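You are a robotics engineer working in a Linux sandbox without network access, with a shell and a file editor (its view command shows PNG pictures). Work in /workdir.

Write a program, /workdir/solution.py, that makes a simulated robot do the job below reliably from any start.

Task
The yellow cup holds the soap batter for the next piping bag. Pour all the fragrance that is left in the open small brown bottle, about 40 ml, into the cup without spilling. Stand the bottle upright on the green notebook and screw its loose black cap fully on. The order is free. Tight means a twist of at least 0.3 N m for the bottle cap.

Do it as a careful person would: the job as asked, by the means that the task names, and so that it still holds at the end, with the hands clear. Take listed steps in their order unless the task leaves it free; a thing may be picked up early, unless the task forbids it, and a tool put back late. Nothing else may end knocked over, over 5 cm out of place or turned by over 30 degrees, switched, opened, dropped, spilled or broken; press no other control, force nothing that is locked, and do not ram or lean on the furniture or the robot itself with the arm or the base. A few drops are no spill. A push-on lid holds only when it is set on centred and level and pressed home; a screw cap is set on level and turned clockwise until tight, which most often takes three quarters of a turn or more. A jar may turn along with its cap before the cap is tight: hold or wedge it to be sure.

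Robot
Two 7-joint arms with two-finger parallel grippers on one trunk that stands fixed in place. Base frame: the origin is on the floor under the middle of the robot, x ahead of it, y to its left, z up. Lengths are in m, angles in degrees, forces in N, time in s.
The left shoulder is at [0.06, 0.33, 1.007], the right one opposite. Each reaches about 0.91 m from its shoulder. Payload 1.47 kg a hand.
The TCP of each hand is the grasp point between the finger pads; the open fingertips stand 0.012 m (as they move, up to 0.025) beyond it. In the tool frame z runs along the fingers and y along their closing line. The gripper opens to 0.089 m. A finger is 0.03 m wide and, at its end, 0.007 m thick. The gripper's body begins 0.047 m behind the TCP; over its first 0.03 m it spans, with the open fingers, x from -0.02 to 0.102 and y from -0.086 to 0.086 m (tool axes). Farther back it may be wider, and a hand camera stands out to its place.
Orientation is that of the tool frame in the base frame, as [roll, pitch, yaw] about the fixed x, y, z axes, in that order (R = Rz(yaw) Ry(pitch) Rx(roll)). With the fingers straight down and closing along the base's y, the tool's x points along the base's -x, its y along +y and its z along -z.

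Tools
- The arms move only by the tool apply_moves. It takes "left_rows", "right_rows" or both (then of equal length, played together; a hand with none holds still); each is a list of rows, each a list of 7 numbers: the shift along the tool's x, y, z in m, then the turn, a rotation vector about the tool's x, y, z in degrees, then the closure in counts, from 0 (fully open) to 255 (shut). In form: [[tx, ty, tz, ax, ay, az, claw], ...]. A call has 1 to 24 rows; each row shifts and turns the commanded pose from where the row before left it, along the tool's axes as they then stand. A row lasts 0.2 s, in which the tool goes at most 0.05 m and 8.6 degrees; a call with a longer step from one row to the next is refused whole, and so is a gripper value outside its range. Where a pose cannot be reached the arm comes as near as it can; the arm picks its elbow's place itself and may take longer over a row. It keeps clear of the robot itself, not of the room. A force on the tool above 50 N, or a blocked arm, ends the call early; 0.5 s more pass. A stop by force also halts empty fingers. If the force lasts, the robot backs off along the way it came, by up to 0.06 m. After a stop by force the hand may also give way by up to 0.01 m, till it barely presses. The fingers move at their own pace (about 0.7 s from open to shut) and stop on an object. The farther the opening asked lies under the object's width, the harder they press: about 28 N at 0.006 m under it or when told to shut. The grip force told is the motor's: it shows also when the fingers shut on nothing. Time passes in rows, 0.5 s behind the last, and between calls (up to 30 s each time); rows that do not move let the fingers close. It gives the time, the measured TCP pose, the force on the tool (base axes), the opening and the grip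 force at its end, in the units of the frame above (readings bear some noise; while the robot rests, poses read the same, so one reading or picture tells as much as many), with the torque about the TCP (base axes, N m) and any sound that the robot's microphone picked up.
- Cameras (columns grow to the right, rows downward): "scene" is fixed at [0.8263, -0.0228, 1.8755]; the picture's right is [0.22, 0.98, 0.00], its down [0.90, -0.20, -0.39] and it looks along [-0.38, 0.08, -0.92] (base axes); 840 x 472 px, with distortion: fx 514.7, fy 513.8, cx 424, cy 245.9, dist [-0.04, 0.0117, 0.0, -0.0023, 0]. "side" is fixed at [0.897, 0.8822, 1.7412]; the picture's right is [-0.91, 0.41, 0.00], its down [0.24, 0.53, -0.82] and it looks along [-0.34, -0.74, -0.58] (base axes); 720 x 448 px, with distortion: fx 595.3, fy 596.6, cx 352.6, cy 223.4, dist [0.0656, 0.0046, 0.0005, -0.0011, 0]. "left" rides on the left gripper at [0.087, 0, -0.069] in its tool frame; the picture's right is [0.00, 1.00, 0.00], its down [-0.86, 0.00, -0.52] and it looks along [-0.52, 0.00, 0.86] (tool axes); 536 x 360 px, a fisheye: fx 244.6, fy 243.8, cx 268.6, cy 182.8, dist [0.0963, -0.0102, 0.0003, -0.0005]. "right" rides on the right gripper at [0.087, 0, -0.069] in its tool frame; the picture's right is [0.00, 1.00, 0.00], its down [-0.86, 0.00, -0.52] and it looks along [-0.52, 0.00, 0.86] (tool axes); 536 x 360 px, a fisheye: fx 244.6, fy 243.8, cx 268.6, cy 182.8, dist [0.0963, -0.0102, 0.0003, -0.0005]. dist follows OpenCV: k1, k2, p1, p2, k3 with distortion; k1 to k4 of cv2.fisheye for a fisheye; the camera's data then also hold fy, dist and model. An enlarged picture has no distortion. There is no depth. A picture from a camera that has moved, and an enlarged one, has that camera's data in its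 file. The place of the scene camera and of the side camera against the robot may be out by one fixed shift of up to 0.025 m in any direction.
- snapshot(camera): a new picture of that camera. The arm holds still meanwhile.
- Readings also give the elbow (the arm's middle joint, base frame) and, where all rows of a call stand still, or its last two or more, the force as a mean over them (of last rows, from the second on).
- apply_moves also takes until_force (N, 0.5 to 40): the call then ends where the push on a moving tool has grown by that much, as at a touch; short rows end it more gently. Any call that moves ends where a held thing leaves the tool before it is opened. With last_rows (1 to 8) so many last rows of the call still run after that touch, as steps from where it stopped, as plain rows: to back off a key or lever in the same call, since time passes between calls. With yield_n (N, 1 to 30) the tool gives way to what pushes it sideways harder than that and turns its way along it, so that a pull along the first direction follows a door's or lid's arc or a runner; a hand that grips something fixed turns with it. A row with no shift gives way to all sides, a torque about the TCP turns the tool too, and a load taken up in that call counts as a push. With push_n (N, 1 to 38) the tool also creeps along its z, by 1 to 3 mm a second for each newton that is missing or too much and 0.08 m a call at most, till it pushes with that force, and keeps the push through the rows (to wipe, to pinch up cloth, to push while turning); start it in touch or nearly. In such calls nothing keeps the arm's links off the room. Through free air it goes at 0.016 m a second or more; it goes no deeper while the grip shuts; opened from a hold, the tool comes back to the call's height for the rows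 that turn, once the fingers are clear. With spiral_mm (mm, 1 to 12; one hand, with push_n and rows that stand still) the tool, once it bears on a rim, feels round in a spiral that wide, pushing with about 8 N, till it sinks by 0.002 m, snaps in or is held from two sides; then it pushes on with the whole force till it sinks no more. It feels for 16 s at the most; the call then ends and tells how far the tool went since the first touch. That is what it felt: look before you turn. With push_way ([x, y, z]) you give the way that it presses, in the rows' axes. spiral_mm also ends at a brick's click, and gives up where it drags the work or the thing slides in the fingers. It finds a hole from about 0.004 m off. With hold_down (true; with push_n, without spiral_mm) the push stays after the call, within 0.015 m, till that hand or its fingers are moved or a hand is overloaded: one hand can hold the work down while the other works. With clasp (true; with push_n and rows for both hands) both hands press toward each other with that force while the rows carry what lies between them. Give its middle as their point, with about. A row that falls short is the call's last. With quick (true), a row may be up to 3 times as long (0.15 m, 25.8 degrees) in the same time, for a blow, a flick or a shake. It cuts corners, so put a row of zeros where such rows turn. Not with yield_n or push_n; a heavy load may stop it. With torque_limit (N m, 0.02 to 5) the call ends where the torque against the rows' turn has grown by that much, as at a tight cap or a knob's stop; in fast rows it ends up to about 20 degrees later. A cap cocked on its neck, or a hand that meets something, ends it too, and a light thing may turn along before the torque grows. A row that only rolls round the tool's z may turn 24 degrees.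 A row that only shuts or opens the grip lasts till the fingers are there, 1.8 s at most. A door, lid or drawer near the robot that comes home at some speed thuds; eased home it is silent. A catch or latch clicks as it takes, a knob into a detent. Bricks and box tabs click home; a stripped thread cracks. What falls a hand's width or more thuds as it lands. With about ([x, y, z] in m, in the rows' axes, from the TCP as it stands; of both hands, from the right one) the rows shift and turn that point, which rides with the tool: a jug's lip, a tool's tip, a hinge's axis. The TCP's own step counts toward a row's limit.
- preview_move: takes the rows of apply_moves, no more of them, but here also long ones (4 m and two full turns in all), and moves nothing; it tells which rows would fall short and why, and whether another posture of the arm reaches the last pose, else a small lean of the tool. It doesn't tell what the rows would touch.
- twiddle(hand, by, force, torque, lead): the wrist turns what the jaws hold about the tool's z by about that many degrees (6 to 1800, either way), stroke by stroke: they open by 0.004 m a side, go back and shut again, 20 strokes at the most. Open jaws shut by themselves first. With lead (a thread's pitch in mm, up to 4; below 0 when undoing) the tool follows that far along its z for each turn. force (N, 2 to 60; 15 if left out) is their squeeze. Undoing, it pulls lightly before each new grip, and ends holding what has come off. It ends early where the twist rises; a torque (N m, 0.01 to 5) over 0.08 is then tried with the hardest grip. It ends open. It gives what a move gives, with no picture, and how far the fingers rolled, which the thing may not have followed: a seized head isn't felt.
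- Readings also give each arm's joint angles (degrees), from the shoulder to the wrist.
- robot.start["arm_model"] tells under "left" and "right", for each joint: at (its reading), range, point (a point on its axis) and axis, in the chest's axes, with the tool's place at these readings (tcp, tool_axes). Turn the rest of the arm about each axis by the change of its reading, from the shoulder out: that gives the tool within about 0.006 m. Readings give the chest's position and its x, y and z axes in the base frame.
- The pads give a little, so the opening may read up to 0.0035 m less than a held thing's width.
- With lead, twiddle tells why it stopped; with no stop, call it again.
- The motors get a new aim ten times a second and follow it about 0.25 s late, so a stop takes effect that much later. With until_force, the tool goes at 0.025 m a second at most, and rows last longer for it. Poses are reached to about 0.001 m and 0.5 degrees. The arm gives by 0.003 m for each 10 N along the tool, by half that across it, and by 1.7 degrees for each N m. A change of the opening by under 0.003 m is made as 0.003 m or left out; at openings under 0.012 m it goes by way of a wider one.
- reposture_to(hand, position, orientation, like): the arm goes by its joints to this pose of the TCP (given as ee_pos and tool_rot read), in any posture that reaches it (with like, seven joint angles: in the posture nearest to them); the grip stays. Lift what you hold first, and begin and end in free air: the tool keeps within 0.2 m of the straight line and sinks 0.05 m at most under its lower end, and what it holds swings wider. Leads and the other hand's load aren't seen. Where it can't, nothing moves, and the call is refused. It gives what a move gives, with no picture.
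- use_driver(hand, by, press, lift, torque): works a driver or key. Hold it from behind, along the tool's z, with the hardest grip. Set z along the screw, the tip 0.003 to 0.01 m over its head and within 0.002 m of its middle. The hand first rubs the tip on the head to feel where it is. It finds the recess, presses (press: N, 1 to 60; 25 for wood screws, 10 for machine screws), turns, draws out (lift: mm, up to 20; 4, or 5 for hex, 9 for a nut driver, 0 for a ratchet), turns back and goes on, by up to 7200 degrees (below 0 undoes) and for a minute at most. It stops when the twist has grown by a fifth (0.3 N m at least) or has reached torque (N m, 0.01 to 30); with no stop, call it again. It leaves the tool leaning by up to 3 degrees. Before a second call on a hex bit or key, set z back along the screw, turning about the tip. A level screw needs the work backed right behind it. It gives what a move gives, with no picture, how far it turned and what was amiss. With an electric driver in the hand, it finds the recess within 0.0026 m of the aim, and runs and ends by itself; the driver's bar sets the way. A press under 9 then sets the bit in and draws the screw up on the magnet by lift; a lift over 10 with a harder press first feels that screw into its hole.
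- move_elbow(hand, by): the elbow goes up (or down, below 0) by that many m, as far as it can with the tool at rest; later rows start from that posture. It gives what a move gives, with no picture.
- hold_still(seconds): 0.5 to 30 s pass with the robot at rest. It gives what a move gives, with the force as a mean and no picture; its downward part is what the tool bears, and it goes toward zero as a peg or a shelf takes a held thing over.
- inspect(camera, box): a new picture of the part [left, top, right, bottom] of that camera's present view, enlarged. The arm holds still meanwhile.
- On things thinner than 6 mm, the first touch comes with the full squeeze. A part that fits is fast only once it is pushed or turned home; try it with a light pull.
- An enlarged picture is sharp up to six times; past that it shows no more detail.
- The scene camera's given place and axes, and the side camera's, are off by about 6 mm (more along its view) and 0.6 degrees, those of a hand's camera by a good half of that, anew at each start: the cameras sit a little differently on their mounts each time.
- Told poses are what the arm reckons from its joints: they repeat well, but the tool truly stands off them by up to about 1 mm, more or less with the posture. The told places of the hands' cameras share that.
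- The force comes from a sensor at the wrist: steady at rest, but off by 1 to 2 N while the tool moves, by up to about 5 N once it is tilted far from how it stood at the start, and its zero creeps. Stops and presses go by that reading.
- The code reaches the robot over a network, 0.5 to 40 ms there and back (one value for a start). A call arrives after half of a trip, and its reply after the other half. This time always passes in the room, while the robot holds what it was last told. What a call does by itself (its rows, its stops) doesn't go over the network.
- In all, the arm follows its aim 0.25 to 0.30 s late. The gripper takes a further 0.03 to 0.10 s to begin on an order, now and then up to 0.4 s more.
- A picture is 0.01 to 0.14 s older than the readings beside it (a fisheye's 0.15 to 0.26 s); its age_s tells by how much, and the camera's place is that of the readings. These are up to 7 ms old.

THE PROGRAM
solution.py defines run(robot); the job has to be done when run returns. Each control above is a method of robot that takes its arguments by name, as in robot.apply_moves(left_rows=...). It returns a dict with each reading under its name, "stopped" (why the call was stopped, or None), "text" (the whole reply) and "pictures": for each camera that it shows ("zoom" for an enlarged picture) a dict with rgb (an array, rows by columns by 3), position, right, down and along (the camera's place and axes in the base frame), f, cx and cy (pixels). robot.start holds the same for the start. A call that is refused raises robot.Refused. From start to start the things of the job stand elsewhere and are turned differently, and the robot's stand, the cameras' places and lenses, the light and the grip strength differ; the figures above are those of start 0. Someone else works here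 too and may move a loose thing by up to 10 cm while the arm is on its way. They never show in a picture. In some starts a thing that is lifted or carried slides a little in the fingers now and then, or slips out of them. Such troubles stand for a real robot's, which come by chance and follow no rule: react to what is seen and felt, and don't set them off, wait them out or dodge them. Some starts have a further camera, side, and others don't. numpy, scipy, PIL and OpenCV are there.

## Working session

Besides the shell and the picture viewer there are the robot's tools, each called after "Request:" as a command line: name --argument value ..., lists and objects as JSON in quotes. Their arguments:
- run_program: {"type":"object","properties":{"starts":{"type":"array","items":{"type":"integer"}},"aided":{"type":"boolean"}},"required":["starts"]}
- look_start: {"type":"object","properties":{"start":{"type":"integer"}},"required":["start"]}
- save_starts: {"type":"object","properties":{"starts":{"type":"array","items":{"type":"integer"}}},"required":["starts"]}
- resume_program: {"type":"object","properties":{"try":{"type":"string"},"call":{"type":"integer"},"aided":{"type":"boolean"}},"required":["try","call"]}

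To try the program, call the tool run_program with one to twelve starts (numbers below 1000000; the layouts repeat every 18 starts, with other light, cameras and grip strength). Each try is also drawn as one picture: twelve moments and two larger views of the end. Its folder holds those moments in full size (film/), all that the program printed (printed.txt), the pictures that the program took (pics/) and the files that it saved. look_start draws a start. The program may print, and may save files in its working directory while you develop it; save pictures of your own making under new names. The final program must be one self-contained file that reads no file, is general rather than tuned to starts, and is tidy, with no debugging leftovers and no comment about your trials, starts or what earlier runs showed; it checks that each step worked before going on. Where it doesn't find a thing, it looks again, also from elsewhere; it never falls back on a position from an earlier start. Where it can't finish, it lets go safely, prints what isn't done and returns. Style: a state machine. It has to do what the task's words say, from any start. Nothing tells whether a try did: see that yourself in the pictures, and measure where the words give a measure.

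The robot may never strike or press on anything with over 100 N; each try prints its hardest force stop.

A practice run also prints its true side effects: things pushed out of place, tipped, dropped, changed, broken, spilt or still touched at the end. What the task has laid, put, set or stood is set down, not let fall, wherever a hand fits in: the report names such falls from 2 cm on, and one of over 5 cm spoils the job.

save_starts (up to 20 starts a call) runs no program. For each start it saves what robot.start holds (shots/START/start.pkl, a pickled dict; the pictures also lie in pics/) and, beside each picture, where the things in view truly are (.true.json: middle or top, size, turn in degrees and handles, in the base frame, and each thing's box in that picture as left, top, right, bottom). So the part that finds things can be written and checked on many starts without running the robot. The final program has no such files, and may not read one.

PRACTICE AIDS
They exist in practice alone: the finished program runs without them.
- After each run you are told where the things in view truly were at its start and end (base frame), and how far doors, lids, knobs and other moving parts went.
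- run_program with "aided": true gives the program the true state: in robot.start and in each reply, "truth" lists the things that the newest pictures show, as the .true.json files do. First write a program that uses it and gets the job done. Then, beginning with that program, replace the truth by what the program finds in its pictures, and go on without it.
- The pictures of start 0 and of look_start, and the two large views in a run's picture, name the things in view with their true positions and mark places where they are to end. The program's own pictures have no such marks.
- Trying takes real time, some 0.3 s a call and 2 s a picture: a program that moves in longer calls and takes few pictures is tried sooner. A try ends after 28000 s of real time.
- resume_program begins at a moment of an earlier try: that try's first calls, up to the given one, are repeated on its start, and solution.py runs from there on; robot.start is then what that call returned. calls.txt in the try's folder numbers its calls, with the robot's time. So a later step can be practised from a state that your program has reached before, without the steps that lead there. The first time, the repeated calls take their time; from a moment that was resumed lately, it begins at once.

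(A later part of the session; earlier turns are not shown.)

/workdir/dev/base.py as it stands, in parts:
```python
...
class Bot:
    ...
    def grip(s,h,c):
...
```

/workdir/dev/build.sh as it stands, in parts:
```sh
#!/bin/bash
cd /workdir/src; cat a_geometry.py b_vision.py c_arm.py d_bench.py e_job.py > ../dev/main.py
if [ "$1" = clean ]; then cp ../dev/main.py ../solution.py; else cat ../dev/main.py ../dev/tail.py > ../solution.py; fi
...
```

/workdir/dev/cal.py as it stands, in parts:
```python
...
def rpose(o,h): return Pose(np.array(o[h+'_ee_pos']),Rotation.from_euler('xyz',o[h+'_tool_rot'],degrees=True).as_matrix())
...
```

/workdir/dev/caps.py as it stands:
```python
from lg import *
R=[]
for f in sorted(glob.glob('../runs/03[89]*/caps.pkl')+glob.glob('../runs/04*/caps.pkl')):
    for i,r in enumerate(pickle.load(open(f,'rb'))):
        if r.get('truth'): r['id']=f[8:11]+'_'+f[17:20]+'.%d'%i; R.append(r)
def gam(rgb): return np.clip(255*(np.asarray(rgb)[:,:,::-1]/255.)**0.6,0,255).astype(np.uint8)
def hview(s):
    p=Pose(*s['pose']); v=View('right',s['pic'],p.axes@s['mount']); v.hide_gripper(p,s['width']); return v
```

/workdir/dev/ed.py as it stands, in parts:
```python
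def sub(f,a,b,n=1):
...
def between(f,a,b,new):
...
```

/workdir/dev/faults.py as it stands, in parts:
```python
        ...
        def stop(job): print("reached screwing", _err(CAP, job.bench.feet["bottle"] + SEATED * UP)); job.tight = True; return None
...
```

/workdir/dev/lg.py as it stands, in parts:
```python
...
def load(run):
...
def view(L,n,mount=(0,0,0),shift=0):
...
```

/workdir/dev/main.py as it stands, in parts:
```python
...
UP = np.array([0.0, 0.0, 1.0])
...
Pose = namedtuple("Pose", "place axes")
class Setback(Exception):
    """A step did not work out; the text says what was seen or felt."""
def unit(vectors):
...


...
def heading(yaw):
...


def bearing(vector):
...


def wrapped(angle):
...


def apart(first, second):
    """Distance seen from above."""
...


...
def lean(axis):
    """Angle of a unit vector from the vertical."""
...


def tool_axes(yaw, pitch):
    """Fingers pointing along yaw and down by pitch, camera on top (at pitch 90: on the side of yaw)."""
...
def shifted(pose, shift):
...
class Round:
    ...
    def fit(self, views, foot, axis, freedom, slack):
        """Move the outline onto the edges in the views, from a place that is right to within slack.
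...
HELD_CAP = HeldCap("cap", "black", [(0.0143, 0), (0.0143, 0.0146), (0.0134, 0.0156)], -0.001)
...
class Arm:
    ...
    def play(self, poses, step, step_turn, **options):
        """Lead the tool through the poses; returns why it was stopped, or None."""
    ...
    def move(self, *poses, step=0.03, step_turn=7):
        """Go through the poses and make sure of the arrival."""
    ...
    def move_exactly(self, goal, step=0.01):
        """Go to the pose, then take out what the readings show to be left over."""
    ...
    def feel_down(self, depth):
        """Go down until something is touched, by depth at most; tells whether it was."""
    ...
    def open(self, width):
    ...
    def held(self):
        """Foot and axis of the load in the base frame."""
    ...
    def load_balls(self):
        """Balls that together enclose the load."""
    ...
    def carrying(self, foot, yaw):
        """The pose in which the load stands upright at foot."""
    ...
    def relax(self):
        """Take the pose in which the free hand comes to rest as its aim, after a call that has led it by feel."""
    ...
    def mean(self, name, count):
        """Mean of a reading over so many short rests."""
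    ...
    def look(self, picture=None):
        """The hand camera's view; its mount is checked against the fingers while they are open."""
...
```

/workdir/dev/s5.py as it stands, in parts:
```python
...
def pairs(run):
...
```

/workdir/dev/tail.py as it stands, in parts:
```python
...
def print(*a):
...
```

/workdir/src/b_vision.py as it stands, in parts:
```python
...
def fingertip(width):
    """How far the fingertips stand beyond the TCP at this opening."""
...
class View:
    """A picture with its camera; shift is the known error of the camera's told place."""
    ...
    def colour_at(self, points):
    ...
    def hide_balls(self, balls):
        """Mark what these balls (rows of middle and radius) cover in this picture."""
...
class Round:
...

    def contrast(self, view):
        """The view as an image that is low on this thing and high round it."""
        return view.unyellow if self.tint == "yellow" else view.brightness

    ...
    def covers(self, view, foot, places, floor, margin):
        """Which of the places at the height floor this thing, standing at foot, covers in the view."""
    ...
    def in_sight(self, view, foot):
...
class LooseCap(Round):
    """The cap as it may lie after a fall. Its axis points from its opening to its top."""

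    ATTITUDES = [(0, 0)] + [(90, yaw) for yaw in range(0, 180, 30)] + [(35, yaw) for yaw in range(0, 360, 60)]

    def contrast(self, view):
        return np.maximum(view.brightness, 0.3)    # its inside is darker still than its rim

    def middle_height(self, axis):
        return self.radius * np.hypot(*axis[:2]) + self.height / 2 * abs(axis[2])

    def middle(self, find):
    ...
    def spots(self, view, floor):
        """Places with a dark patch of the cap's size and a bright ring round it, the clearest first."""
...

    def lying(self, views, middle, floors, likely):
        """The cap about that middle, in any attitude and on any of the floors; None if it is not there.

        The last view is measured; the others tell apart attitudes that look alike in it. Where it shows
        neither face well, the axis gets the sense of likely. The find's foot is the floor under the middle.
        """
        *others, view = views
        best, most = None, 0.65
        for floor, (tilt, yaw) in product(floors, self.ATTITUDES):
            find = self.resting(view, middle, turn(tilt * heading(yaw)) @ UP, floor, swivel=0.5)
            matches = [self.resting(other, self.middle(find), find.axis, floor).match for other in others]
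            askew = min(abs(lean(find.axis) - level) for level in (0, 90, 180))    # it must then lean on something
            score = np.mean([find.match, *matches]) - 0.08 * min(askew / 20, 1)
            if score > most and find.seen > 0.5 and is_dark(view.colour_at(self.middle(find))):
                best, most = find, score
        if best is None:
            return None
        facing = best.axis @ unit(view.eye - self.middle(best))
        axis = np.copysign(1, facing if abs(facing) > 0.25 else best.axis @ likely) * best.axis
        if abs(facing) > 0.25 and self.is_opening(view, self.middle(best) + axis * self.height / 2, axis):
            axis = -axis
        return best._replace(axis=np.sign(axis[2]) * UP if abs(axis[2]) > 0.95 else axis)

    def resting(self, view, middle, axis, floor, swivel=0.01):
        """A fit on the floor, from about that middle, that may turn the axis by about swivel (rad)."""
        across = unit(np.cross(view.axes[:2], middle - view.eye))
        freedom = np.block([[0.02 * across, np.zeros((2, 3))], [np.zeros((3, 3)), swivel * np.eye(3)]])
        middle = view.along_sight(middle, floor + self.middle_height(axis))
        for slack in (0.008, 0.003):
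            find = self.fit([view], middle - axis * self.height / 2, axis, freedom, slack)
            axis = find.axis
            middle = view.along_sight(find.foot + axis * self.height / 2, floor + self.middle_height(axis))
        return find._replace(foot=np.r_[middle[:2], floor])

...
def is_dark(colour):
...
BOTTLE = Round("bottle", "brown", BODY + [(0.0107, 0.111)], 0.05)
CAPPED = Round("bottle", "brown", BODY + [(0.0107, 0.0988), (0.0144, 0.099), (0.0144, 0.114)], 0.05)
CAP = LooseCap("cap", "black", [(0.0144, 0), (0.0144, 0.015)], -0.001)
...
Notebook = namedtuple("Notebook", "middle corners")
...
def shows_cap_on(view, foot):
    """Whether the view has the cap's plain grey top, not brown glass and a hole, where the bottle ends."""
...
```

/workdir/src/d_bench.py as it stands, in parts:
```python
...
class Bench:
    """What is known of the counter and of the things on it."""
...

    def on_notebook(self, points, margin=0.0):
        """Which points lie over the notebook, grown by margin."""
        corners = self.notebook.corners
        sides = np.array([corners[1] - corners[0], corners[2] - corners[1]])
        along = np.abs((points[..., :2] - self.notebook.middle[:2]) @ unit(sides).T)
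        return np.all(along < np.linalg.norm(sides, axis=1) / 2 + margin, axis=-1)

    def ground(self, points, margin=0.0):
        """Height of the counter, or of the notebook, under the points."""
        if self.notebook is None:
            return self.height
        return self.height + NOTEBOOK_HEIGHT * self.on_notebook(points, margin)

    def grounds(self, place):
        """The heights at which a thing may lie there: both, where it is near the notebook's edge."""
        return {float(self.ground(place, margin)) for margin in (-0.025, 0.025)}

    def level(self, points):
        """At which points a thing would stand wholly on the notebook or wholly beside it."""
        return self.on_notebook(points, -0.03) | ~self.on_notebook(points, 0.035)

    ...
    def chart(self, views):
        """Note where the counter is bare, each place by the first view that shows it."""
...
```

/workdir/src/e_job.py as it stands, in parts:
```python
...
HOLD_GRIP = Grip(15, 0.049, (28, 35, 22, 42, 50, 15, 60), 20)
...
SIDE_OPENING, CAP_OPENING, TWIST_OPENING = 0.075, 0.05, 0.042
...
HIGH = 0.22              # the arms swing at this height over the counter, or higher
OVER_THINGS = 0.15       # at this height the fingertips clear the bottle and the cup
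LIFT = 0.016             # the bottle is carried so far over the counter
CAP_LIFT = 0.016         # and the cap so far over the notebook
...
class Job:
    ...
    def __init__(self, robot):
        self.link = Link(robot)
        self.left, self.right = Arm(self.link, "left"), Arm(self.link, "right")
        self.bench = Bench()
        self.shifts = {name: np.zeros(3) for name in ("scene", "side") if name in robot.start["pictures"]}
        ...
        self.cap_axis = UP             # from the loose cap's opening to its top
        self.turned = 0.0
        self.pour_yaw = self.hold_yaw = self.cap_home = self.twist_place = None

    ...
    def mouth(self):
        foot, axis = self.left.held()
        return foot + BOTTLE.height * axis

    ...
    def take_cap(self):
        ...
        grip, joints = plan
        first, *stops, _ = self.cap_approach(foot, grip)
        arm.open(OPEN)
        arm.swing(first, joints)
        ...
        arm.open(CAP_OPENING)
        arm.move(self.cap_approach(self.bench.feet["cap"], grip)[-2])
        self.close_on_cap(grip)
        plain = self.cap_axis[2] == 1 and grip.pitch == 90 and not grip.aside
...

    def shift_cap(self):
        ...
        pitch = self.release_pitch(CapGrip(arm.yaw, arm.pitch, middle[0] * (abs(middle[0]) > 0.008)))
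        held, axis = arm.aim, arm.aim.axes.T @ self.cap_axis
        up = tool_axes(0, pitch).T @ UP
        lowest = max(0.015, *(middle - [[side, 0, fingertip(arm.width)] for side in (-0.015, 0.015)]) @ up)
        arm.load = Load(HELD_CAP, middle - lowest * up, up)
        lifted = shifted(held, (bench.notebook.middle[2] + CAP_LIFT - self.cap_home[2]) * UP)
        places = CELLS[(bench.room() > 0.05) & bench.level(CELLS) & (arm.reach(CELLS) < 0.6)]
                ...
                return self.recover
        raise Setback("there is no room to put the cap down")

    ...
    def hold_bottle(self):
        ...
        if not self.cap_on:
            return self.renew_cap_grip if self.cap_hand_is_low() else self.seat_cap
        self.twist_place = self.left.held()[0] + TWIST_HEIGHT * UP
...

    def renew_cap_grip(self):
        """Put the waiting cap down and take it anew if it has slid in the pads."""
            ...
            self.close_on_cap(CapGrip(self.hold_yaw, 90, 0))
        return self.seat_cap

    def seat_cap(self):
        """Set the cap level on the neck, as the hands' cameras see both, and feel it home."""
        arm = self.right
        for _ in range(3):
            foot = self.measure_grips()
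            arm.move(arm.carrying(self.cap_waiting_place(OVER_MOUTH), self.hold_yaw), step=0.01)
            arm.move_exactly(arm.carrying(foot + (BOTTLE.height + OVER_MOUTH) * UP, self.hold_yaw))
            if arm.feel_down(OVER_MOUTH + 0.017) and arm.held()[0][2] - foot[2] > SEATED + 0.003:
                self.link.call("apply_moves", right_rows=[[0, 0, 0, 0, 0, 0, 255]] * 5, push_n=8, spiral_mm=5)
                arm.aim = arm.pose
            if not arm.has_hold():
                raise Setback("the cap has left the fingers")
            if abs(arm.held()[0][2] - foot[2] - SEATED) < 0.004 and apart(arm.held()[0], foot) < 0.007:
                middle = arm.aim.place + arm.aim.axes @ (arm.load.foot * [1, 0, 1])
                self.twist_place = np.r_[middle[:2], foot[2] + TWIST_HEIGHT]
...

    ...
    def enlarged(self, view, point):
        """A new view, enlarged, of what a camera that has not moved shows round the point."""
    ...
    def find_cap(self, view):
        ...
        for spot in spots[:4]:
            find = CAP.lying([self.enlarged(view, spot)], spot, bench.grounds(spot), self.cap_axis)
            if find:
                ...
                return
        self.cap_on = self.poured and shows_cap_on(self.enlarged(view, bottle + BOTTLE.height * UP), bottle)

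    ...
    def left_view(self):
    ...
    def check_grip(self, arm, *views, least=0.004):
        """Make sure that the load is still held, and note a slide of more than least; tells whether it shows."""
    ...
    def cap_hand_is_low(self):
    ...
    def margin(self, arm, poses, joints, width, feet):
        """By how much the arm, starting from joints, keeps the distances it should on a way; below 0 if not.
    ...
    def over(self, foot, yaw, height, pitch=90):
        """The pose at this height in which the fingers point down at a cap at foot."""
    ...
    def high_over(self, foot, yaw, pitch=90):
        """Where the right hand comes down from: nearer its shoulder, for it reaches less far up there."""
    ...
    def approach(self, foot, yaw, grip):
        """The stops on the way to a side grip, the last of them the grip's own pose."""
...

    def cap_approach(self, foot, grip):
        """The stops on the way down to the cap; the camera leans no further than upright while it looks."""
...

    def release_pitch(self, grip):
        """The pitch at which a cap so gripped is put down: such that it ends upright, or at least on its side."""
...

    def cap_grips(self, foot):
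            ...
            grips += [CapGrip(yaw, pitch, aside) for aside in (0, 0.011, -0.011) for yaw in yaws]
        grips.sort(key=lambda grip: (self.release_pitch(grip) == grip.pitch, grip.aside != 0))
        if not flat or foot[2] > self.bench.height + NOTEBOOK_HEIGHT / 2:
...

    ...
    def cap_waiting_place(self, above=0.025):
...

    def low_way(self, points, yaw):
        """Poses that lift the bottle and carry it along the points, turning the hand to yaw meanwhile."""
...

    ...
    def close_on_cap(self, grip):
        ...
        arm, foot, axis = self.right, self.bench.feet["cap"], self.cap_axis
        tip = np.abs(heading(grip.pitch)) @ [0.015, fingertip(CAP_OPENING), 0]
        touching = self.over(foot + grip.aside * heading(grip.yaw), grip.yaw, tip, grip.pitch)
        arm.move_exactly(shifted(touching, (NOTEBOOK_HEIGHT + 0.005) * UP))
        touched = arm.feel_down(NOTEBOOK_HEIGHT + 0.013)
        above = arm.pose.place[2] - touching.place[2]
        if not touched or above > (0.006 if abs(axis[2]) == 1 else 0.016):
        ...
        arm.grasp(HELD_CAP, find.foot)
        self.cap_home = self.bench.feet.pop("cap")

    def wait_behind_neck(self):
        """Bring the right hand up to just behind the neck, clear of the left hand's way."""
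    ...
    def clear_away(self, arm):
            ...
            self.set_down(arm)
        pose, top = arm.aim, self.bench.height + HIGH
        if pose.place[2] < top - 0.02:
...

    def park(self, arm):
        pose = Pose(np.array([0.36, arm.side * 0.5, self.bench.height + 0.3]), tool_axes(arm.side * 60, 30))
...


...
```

```bash
cd /workdir/runs; for s in 101 109 100; do echo == $s; sed -n '/# take_cap/,$p' 046_start$s/trace.txt | grep -v "^# survey\|confirm bottle" | uniq | head -48; done
```

```text
== 101
# take_cap 57 t 64.1
  confirm cap err [-0.8  3.5 -0.0] tilt 0 [ 0.0  0.0 10.0]
  feel True z 0.9244 
# carry_cap 76 t 82.1
carry_cap: the held thing left the tool (injected)
# recover 81 t 93.5
  find cap scene err [ 3.9 -2.4 -0.0] tilt 0 False
# take_cap 90 t 104.2
  confirm cap err [-1.2  0.1 -0.0] tilt 0 [ 0.0  0.0 10.0]
  feel True z 0.9245 
# carry_cap 109 t 122.7
# hold_bottle 110 t 124.8
# renew_cap_grip 127 t 141.8
  cap fit (array([ 4.9, -0.1, -7.9]), '0.82 0.51')
  grip 129 r [ 6.4 -0.1 17.9] 90 err [ 4.6 -1.5  9.6] tilt 1 w 0.0289
  feel True z 0.9275 foot 0.9096
  down {'bottle': [553, -314, 913], 'cup': [686, 196, 900], 'cap': [705, -336, 900]}
  feel True z 0.9243 
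renew_cap_grip: the cap is not between the fingers
# recover 138 t 152.7
  feel True z 0.9622 foot 0.9130
  down {'bottle': [553, -314, 913], 'cup': [686, 196, 900], 'cap': [705, -336, 900]}
  find cap scene err [ 3.7 -1.6 -0.0] tilt 0 False
# take_cap 153 t 175.4
  confirm cap err [-1.6  1.0 -0.0] tilt 0 [ 0.0  0.0 10.0]
  feel True z 0.9245 
# carry_cap 172 t 193.6
# hold_bottle 173 t 195.8
# renew_cap_grip 191 t 214.4
  cap fit (array([ 4.4,  0.0, -6.9]), '0.76 0.51')
  grip 193 r [ 6.1  0.0 18.6] 90 err [ 4.2 -1.7  8.6] tilt 0 w 0.0289
  feel True z 0.9274 foot 0.9087
  down {'bottle': [554, -312, 913], 'cup': [686, 196, 900], 'cap': [706, -334, 900]}
  feel True z 0.9244 
# seat_cap 204 t 227.5
  grip 210 l [-45.7  -1.5  19.5] 15 err [-0.4  2.1  0.3] tilt 0 w 0.0469
  cap fit (array([-1.4, -1.2,  2.3]), '1.00 0.63')
  grip 210 r [-0.7 -1.2 28.5] 90 err [-1.1  2.4 -1.0] tilt 0 w 0.0289
  feel True z 1.0429 foot 1.0144
reached screwing err [-0.9  1.1 -0.0] tilt 0
The job is done.
cpu 11 dn dn dn dn
== 109
# take_cap 62 t 67.4
  confirm cap err [-3.4  1.5 -2.1] tilt 0 [ 0.0  0.0 10.0]
  feel True z 0.9278 
# shift_cap 81 t 85.2
  feel True z 0.9313 foot 0.8934
  down {'bottle': [482, -377, 911], 'cup': [602, 110, 898], 'cap': [500, -51, 898]}
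# recover 85 t 91.5
  find cap scene err [-2.2 -1.6 -2.1] tilt 0 False
# take_cap 94 t 101.7
  confirm cap err [-3.3  4.5 -2.1] tilt 0 [ 0.0  0.0 10.0]
  feel True z 0.9235 
# carry_cap 115 t 122.3
# hold_bottle 117 t 130.0
# renew_cap_grip 135 t 147.7
  cap fit (array([  6.5,  -0.8, -11.2]), '0.79 0.50')
  grip 137 r [ 6.6 -0.8 15.2] 90 err [ 3.4 -0.3  9.9] tilt 1 w 0.0289
  feel True z 0.9260 foot 0.9108
  down {'bottle': [489, -368, 911], 'cup': [602, 110, 898], 'cap': [615, -408, 898]}
  feel True z 0.9238 
# seat_cap 148 t 160.6
  grip 154 l [-44.3   1.1  18.7] 15 err [-1.1  0.3 -0.5] tilt 0 w 0.0472
  cap fit (array([-1.0, -0.2,  1.3]), '0.79 0.59')
  grip 154 r [-0.3 -0.2 26.9] 90 err [-2.3  2.4 -0.5] tilt 0 w 0.0289
  feel True z 1.0514 foot 1.0245
  spiral stopped in row 5 (right hand): it sank and bears again, or is held from two sides; the commanded pose is now the measured one [0.4879, -0.3657, 1.0416] [0.5, -0.3, 0.5] [-0.0014, 0.003, -0.0096] 181.2
   stop 160 stopped in row 5 (right hand): it sank and bears again, or is held from two sides; the com
reached screwing err [-1.0 -0.3 -2.1] tilt 0
The job is done.
cpu 10 dn dn dn SP
== 100
# take_cap 58 t 63.5
  confirm cap err [-0.9  0.6 -0.3] tilt 0 [ 0.0  0.0 10.0]
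  feel True z 0.9223 
carry_cap: the held thing left the tool (injected)
# recover 81 t 88.3
  find cap scene err [-1.3 -3.4 -0.3] tilt 0 False
# take_cap 90 t 98.5
  confirm cap err [-0.6  0.5 -0.3] tilt 0 [ 0.0  0.0 10.0]
  feel True z 0.9225 
# carry_cap 110 t 119.5
   stop 111 stopped in row 5 (right hand): the held thing left the tool; the commanded pose is now the
carry_cap: stopped in row 5 (right hand): the held thing left the tool; the commanded pose is now the measured one
# recover 111 t 120.8
  find cap scene err [-1.7 -3.4 -0.3] tilt 0 False
# take_cap 120 t 131.8
  confirm cap err [-1.0  0.6 -0.3] tilt 0 [ 0.0  0.0 10.0]
  feel True z 0.9223 
# carry_cap 139 t 151.4
# hold_bottle 140 t 156.8
# renew_cap_grip 158 t 173.1
  cap fit (array([-0.6,  0.0, -0.3]), '1.00 0.56')
  grip 160 r [ 0.2  0.0 25.3] 90 err [-0.4  0.8 -0.0] tilt 0 w 0.0288
# seat_cap 160 t 174.1
  grip 166 l [-45.2  -1.1  19.9] 15 err [-0.1  1.8  0.2] tilt 0 w 0.0460
  cap fit (array([-0.6, -0.7,  0.5]), '0.99 0.59')
  grip 166 r [-0.3 -0.7 25.8] 90 err [-0.1  1.3 -0.7] tilt 0 w 0.0288
  feel True z 1.0401 foot 1.0143
reached screwing err [ 0.0  1.1 -0.3] tilt 0
The job is done.
cpu 12 dn
```

```bash
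cd /workdir/dev; cat > s6.py <<'E'
from lg import *
import os
np.set_printoptions(precision=2)
for d in sorted(glob.glob('../runs/04[1456]_*')):
    L=load(os.path.basename(d))
    rs=[n for n in sorted(L) if n>0 and L[n][0]=='right' and L[n][1]['right_gripper_width']<0.035 and L[n][1]['right_ee_pos'][2]<.97 and -n in L]
    for n in rs[:1]:
        foot,axis,ml,mr,bot=L[-n][2]; v=view(L,n,mr*1000); p=rpose(L[n][1],'right')
        print(d[8:],np.array([HELD_CAP.fit([v],p.place+p.axes@[.0005+dx,0,.0263-dz],UP,0.002*np.eye(3,6),0.003).match for dx,dz in((0,0),(0,.002),(0,-.002),(0,.004),(0,.006),(0,.008),(0,.010),(0,-.006),(.006,0),(-.006,0))]))
E
python s6.py
```

```text
044_start3 [0.81 0.81 0.81 0.81 0.81 0.31 0.33 0.73 0.2  0.24]
044_start4 [0.98 0.98 1.   1.   1.   1.   0.2  1.   0.05 1.  ]
044_start5 [0.89 0.89 0.89 0.89 0.87 0.21 0.25 0.87 0.89 0.9 ]
044_start6 [0.91 0.91 0.89 0.95 0.95 0.23 0.24 0.89 0.95 0.89]
044_start7 [0.99 0.99 0.99 0.99 0.99 0.99 0.52 0.97 0.   0.99]
044_start8 [0.87 0.87 0.87 0.87 0.87 0.87 0.56 0.84 0.85 0.87]
045_start10 [1.   1.   1.   0.18 0.23 0.26 0.26 1.   1.   0.14]
045_start11 [0.76 0.76 0.75 0.75 0.75 0.57 0.31 0.51 0.01 0.75]
045_start12 [0.56 0.61 0.6  0.74 0.76 0.78 0.8  0.59 0.68 0.3 ]
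045_start14 [0.84 0.86 0.84 0.86 0.87 0.33 0.32 0.81 0.   0.26]
045_start15 [0.95 0.96 0.9  0.96 0.96 0.28 0.29 0.57 0.95 0.86]
045_start16 [0.99 0.99 0.99 0.99 0.98 0.16 0.17 0.99 0.99 0.46]
045_start17 [0.72 0.71 0.72 0.71 0.75 0.77 0.42 0.55 0.7  0.26]
046_start100 [1.   1.   1.   1.   1.   1.   0.52 0.53 0.   1.  ]
046_start101 [0.63 0.61 0.62 0.59 0.65 0.74 0.22 0.54 0.06 0.33]
046_start102 [0.53 0.29 0.51 0.32 0.36 0.34 0.37 0.46 0.53 0.31]
046_start103 [0.68 0.67 0.7  0.64 0.72 0.7  0.7  0.53 0.   0.3 ]
046_start105 [0.74 0.77 0.76 0.78 0.8  0.78 0.04 0.52 0.   0.3 ]
046_start107 [0.51 0.52 0.49 0.52 0.71 0.72 0.73 0.49 0.51 0.31]
046_start108 [0.91 0.91 0.91 0.91 0.94 0.34 0.37 0.89 0.93 0.22]
046_start109 [0.55 0.53 0.54 0.53 0.53 0.68 0.73 0.54 0.01 0.25]
046_start112 [1.   1.   1.   1.   1.   0.19 0.21 1.   1.   1.  ]
046_start113 [0.64 0.62 0.64 0.54 0.67 0.41 0.39 0.5  0.16 0.26]
046_start114 [0.04 0.06 0.98 0.07 0.18 0.26 0.31 0.98 0.87 0.15]
046_start115 [0.94 0.95 0.95 0.95 0.95 0.29 0.29 0.94 0.95 0.98]
```

```bash
cd /workdir/dev && python - <<'E'
from ed import *
# --- vision
between('b_vision.py','''    ATTITUDES =''','''    def contrast(self, view):
        return np.maximum''','')
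between('b_vision.py','''    def lying(self''','''        if best is None:
            return None
        facing''','''    def lying(self, views, middle, rests, likely):
        """The cap about that middle, in any of the rests (floor and axis); None if it is not there.

        The last view is measured; the others tell apart attitudes that look alike in it. Where it shows
        neither face well, the axis gets the sense of likely. The find's foot is the floor under the middle.
        """
        *others, view = views
        best, most = None, 0.6
        for floor, axis in rests:
            find = self.resting(view, middle, axis, floor, swivel=0.4)
            matches = [self.resting(other, self.middle(find), find.axis, floor).match for other in others]
            score = np.mean([find.match, *matches]) + 0.04 * axis[2] ** 20    # in doubt, it lies flat
            if score > most and find.seen > 0.5 and is_dark(view.colour_at(self.middle(find))):
                best, most = find, score
''')
sub('b_vision.py','''        return best._replace(axis=np.sign(axis[2]) * UP if abs(axis[2]) > 0.95 else axis)''','''        return best._replace(axis=axis)''')
sub('b_vision.py','''        """A fit on the floor, from about that middle, that may turn the axis by about swivel (rad)."""''','''        """A fit on the floor, from about that middle, that may swivel the cap by about so many radians."""''')
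sub('b_vision.py','''        freedom = np.block([[0.02 * across, np.zeros((2, 3))], [np.zeros((3, 3)), swivel * np.eye(3)]])''','''        freedom = np.block([[0.02 * across, np.zeros((2, 3))], [np.zeros(3), swivel * UP]])''')
sub('b_vision.py','score = np.mean([find.match, *matches]) + 0.04 * axis[2] ** 20    # in doubt, it lies flat','score = np.mean([find.match, *matches]) + 0.04 * (axis[2] == 1)    # in doubt, it lies flat')
sub('b_vision.py','''            find = self.fit([view], middle - axis * self.height / 2, axis, freedom, slack)
            axis = find.axis''','''            find = self.fit([view], middle - axis * self.height / 2, axis, freedom, slack)
            axis = np.r_[find.axis[:2], axis[2]]''')
sub('b_vision.py','''        return find._replace(foot=np.r_[middle[:2], floor])''','''        return find._replace(foot=np.r_[middle[:2], floor], axis=axis)''')
# --- bench
between('d_bench.py','''    def on_notebook(self''','''    def ground(self''','''    def beyond_notebook(self, points):
        """How far the points lie beyond each of the notebook's sides, and the sides' outward directions."""
        corners = self.notebook.corners
        outward = (corners + np.roll(corners, 1, axis=0)) / 2 - self.notebook.middle[:2]
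        along = (points[..., :2] - self.notebook.middle[:2]) @ unit(outward).T
        return along - np.linalg.norm(outward, axis=1), unit(outward)

    def on_notebook(self, points, margin=0.0):
        """Which points lie over the notebook, grown by margin."""
        return self.beyond_notebook(points)[0].max(axis=-1) < margin

''')
between('d_bench.py','''    def grounds(self''','''    def level(self''','''    def rests(self, place):
        """Floor and axis of each way in which the cap may lie there: flat, on its side or propped on the notebook."""
        floors = {float(self.ground(place, margin)) for margin in (-0.025, 0.025)}
        rests = list(product(floors, [UP, *map(heading, range(0, 180, 30))]))
        if len(floors) > 1:
            beyond, outward = self.beyond_notebook(place)
            rests += [(self.height, unit(np.r_[0.55 * side, 1])) for side in outward[beyond > -0.025]]
        return rests

''')
sub('e_job.py','bench.grounds(','bench.rests(',0)
# --- job
between('e_job.py','''    def renew_cap_grip''','''    def seat_cap''','')
sub('e_job.py','return self.renew_cap_grip if self.cap_hand_is_low() else self.seat_cap','return self.seat_cap')
between('e_job.py','''        arm = self.right
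        self.wait_behind_neck()
        from_above''','''        foot, axis = self.left.held()
        if lean(axis) > 4''','''        arm = self.right
        for _ in range(3):
            self.wait_behind_neck()
            from_above, before, expected = arm.look(), arm.pose.place, arm.load.foot
            from_above.hide_balls(self.left.load_balls())
            arm.move(arm.carrying(self.cap_waiting_place(0.005), self.hold_yaw), step=0.01)
            view = self.left_view()
            from_above.eye += arm.pose.place - before    # that camera has gone down with the cap
            self.check_grip(self.left, view, least=0.0)
            if self.check_grip(arm, view, from_above, least=0.0) and np.linalg.norm(arm.load.foot - expected) < 0.004:
                break
''')
sub('e_job.py','''        self.cap_on = self.poured and shows_cap_on(self.enlarged(view, bottle + BOTTLE.height * UP), bottle)''','''        if self.poured and CAPPED.in_sight(view, bottle):
            self.cap_on = shows_cap_on(self.enlarged(view, bottle + BOTTLE.height * UP), bottle)''')
between('e_job.py','''    def cap_approach(self''','''    def release_pitch''','''    def touching(self, foot, grip):
        """The pose in which the open fingertips touch the ground on both sides of the cap."""
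        tip = np.abs(heading(grip.pitch)) @ [0.015, fingertip(CAP_OPENING), 0]
        return self.over(foot + grip.aside * heading(grip.yaw), grip.yaw, tip, grip.pitch)

    def cap_approach(self, foot, grip):
        """The stops on the way down to the cap; the camera leans no further than upright while it looks."""
        looking = min(grip.pitch, 90)
        return [self.high_over(foot, grip.yaw, looking),
                *[self.over(foot, grip.yaw, height, looking) for height in (OVER_THINGS, 0.068)],
                *[shifted(self.touching(foot, grip), above * UP) for above in (OVER_CLUTTER, 0.015)]]

''')
sub('e_job.py','''LIFT = 0.016 ''','''OVER_CLUTTER = 0.046     # from this height on they go down by feel
LIFT = 0.016 ''')
between('e_job.py','''        tip = np.abs(heading(grip.pitch)) @ [0.015, fingertip(CAP_OPENING), 0]
        touching = self.over(foot + grip.aside''','''        above = arm.pose.place[2] - touching''','''        touching = self.touching(foot, grip)
        self.failed_grips.append(grip)
        arm.move_exactly(shifted(touching, OVER_CLUTTER * UP), step=0.02)
        touched = arm.feel_down(OVER_CLUTTER + 0.016)
''')
sub('e_job.py','''        self.cap_home = self.bench.feet.pop("cap")
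''','''        self.cap_home, self.failed_grips = self.bench.feet.pop("cap"), []
''')
sub('e_job.py','''        self.turned = 0.0
        self.pour_yaw''','''        self.failed_grips = []         # those tried in vain on the cap as it now lies
        self.turned = 0.0
        self.pour_yaw''')
sub('e_job.py','''        grips.sort(key=lambda grip: (self.release_pitch(grip) == grip.pitch, grip.aside != 0))''','''        grips.sort(key=lambda grip: (sum(abs(wrapped(grip.yaw - other.yaw)) < 30 for other in self.failed_grips),
                                     self.release_pitch(grip) == grip.pitch, grip.aside != 0))''')
sub('e_job.py','''        first, *stops, _ = self.cap_approach(foot, grip)
''','''        first, *stops = self.cap_approach(foot, grip)
''')
sub('e_job.py','''        arm.move(self.cap_approach(self.bench.feet["cap"], grip)[-2])
''','')
sub('e_job.py','''        held, axis = arm.aim, arm.aim.axes.T @ self.cap_axis
''','''        load, axis = arm.load, arm.aim.axes.T @ self.cap_axis
''')
sub('e_job.py','lifted = shifted(held, (bench','lifted = shifted(arm.aim, (bench')
sub('e_job.py','''        raise Setback("there is no room to put the cap down")''','''        arm.load = load
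        raise Setback("there is no room to put the cap down")''')
between('e_job.py','''        pose, top = arm.aim, self.bench.height + HIGH''','''    def park(self''','''        top = self.bench.height + HIGH
        if arm.aim.place[2] < top - 0.02:
            arm.open(max(arm.width, SIDE_OPENING if arm is self.left else TWIST_OPENING))
            way = [stop for stop in self.way_up(arm) if stop.place[2] > arm.aim.place[2] + 0.01]
            stopped = arm.play(way, 0.02, 7)
            arm.relax()
            if stopped or arm.aim.place[2] < top - 0.05:
                raise Setback(stopped or f"the {arm.hand} hand does not come up")
        self.park(arm)

''')
sub('e_job.py','''    def low_way(self''','''    def way_up(self, arm):
        """The stops by which an empty hand leaves the things on the counter."""
        pose, counter = arm.aim, self.bench.height
        if arm is self.left and self.cap_hand_waits:
            return self.approach(self.bench.feet["bottle"], self.hold_yaw, HOLD_GRIP)[::-1]
        clear, high = (np.r_[pose.place[:2], counter + height] for height in (OVER_THINGS + 0.005, HIGH))
        if arm is self.left:
            return [Pose(high, pose.axes)]
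        down, inward = tool_axes(arm.yaw, 90), -0.06 * heading(arm.outward(pose.place))
        return [shifted(pose, 0.03 * UP), Pose(clear, down), Pose(high + inward, down)]

    def low_way(self''')
s=open('tail.py').read().replace(' renew_cap_grip','')
open('tail.py','w').write(s)
E
cd .. && dev/build.sh; cd dev; cat > t4.py <<'E'
from caps import *
from s5 import pairs
import time
rows=[]; ranks=[]; bad=0
for r in R:
    b=Bench(); b.notebook=Notebook(*r['notebook']); b.feet=dict(r['feet']); t=r['truth']; c=np.array(t['centre']); s='%s %3d'%(r['id'],t['tilt']); flag=False
    for cam in ('scene','side'):
        if cam not in r: continue
        v=View(cam,r[cam]['pic'],r['shifts'][cam]); 
        if cam=='scene': b.chart([v])
        sp=[p for p in CAP.spots(v,.9) if p[0]>b.edge-.01 and not BOTTLE.covers(v,b.feet['bottle'],p,.914,-.004)]; d=[apart(p,c) for p in sp]; k=int(np.argmin(d)); ranks.append((k,len(sp)))
        pic=dict(r[cam+'_zoom']['pic']); 
        pic['rgb']=cv2.resize(np.asarray(pic['rgb']),None,fx=2/3,fy=2/3,interpolation=cv2.INTER_AREA); pic['f']*=2/3; pic['cx']=(pic['cx']+.5)*2/3-.5; pic['cy']=(pic['cy']+.5)*2/3-.5
        z=View(cam,pic,r['shifts'][cam],v.white)
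        f=CAP.lying([z],sp[k],b.rests(sp[k]),UP) if d[k]<0.04 else None
        s+=' |%d/%d '%(k,len(sp))+('m%.2f'%f.match if f else 'None d%.0f'%(d[k]*1000)); flag|=f is None or f.match<.7
        if 'bottle_zoom' in r and cam=='scene': print('cap on?',shows_cap_on(View(cam,r['bottle_zoom']['pic'],r['shifts'][cam],v.white),b.feet['bottle']),end=' ')
    t0=time.time(); f=CAP.lying([hview(h) for h in r['hand'][:2]],c+[.006,-.004,0],b.rests(c),UP)
    s+=' |'+('%3.0f %4.0f m%.2f e%.1f'%(lean(f.axis),bearing(f.axis),f.match,apart(f.foot,c)*1000) if f else 'None'); flag|=f is None or abs(lean(f.axis)-t['tilt'])>8 or f.match<.8
    if flag: print(s)
print(len(R),np.bincount([k for k,n in ranks]),max(n for k,n in ranks),time.time()-t0)
for run,mid,ang in (('046_start103',(.629,-.259),151),('046_start113',(.531,-.137),99)):
    b=Bench(); b.notebook=Notebook(np.array([*mid,.913]),cv2.boxPoints((mid,(.155,.21),ang)))
    for n,vs,c,tilt in pairs(run):
        sp=[s for s in CAP.spots(vs[0],.9) if apart(s,c)<.03]; m=sp[0] if sp else c; f=CAP.lying(vs,m,b.rests(m),UP)
        print(run[-3:],n,tilt,f and '%3.0f %4.0f m%.2f e%.1f'%(lean(f.axis),bearing(f.axis),f.match,apart(f.foot,c)*1000),end='; ')
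E
python t4.py
```

```text
1742 ../dev/main.py
cap on? True 038_124.2   0 |0/12 m0.67 |0/32 m0.97 |  0    0 m1.00 e2.1
cap on? False cap on? False cap on? False cap on? False cap on? False 039_129.2   0 |0/13 m0.62 |0/20 m0.96 |  0    0 m0.93 e3.3
039_129.3  90 |8/14 None d6 |17/18 None d210 | 90   72 m0.75 e2.8
cap on? False cap on? False 039_131.0   0 |0/5 m0.67 |0/22 m0.99 |  0    0 m1.00 e2.9
cap on? False 039_132.1  90 |1/14 m0.64 |0/25 m0.74 | 90  179 m1.00 e3.2
039_132.2  90 |0/15 m0.83 |0/23 m0.69 | 90  135 m1.00 e2.6
039_132.3 180 |0/15 m1.00 |0/25 m0.66 |180 -180 m1.00 e3.1
cap on? False cap on? False 040_134.1  90 |0/17 m0.70 |0/17 m0.75 | 90 -138 m1.00 e0.6
040_134.4  90 |0/15 m0.65 |0/17 m0.76 | 90  -75 m0.98 e0.9
cap on? False 040_135.1  90 |0/19 None d5 |0/23 m0.85 | 90  102 m0.91 e0.9
cap on? False 040_136.1  90 |0/9 m0.66 |0/29 m0.76 | 90 -123 m1.00 e2.3
cap on? False 040_137.3  90 |0/12 m0.79 |1/21 m0.65 | 90  157 m1.00 e2.7
cap on? False cap on? False cap on? False 040_140.1  90 |0/14 m0.71 |3/27 m0.65 | 90  107 m1.00 e2.0
57 [105   6   0   1   0   0   0   0   1   0   0   0   0   0   0   0   0   1] 36 0.26296210289001465
103 71 0   0    0 m1.00 e3.7; 103 152 151 151  151 m0.64 e5.1; 103 173 151 151  149 m0.65 e5.1; 103 192 151 151  149 m0.66 e5.1; 103 213 151 151  147 m0.65 e5.4; 103 233 151 151  146 m0.66 e5.3; 103 254 151 151  149 m0.64 e5.0; 103 274 151 151  150 m0.64 e5.0; 103 295 151 151  149 m0.64 e5.0; 103 316 151 151  149 m0.65 e5.3; 103 337 151 151  149 m0.63 e5.1; 103 357 151 151  150 m0.65 e5.2; 103 378 151 151  149 m0.65 e5.1; 103 399 151 151  146 m0.66 e5.2; 103 419 151 151  149 m0.65 e5.4; 103 439 151 151  148 m0.64 e5.2; 113 59 0   0    0 m1.00 e2.2; 113 135 151 151 -170 m0.75 e2.2; 113 154 151 151 -173 m0.75 e1.4; 113 173 151  29   25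 m0.86 e2.9; 113 192 151 151 -173 m0.89 e3.2; 113 211 151 151 -173 m0.76 e1.2; 113 230 151  29   22 m0.89 e3.0; 113 249 151  29    3 m0.89 e2.7; 113 268 151 151 -175 m0.91 e0.7; 113 301 90  90 -102 m1.00 e1.3; 
```

```bash
cd /workdir; ls; ls dev; wc -l src/*; cat dev/build.sh
```

```text
dev
m0.png
m1.png
m2.png
pics
runs
shots
solution.py
src
src_v1
start0
summ.py
arm0.py
base.py
build.sh
c1.py
cal.py
cal2.py
caps.py
collect.py
e.py
ed.py
f1.py
fallback_030.py
faults.py
k1.py
lg.py
main.py
p1.py
p2.py
q1.py
q2.py
q3.py
q4.py
q5.py
q6.py
q7.py
s1.py
s2.py
s3.py
s4.py
s5.py
s6.py
sh.py
sheet.py
t1.py
t2.py
t3.py
t4.py
t5.py
t6.py
t7.py
t8.py
t9.py
tail.py
v1.py
v2.py
v3.py
   97 src/a_geometry.py
  460 src/b_vision.py
  266 src/c_arm.py
  135 src/d_bench.py
  784 src/e_job.py
 1742 total
#!/bin/bash
cd /workdir/src; cat a_geometry.py b_vision.py c_arm.py d_bench.py e_job.py > ../dev/main.py
if [ "$1" = clean ]; then cp ../dev/main.py ../solution.py; else cat ../dev/main.py ../dev/tail.py > ../solution.py; fi
python -c "import ast;ast.parse(open('/workdir/solution.py').read())"; wc -l ../dev/main.py
```

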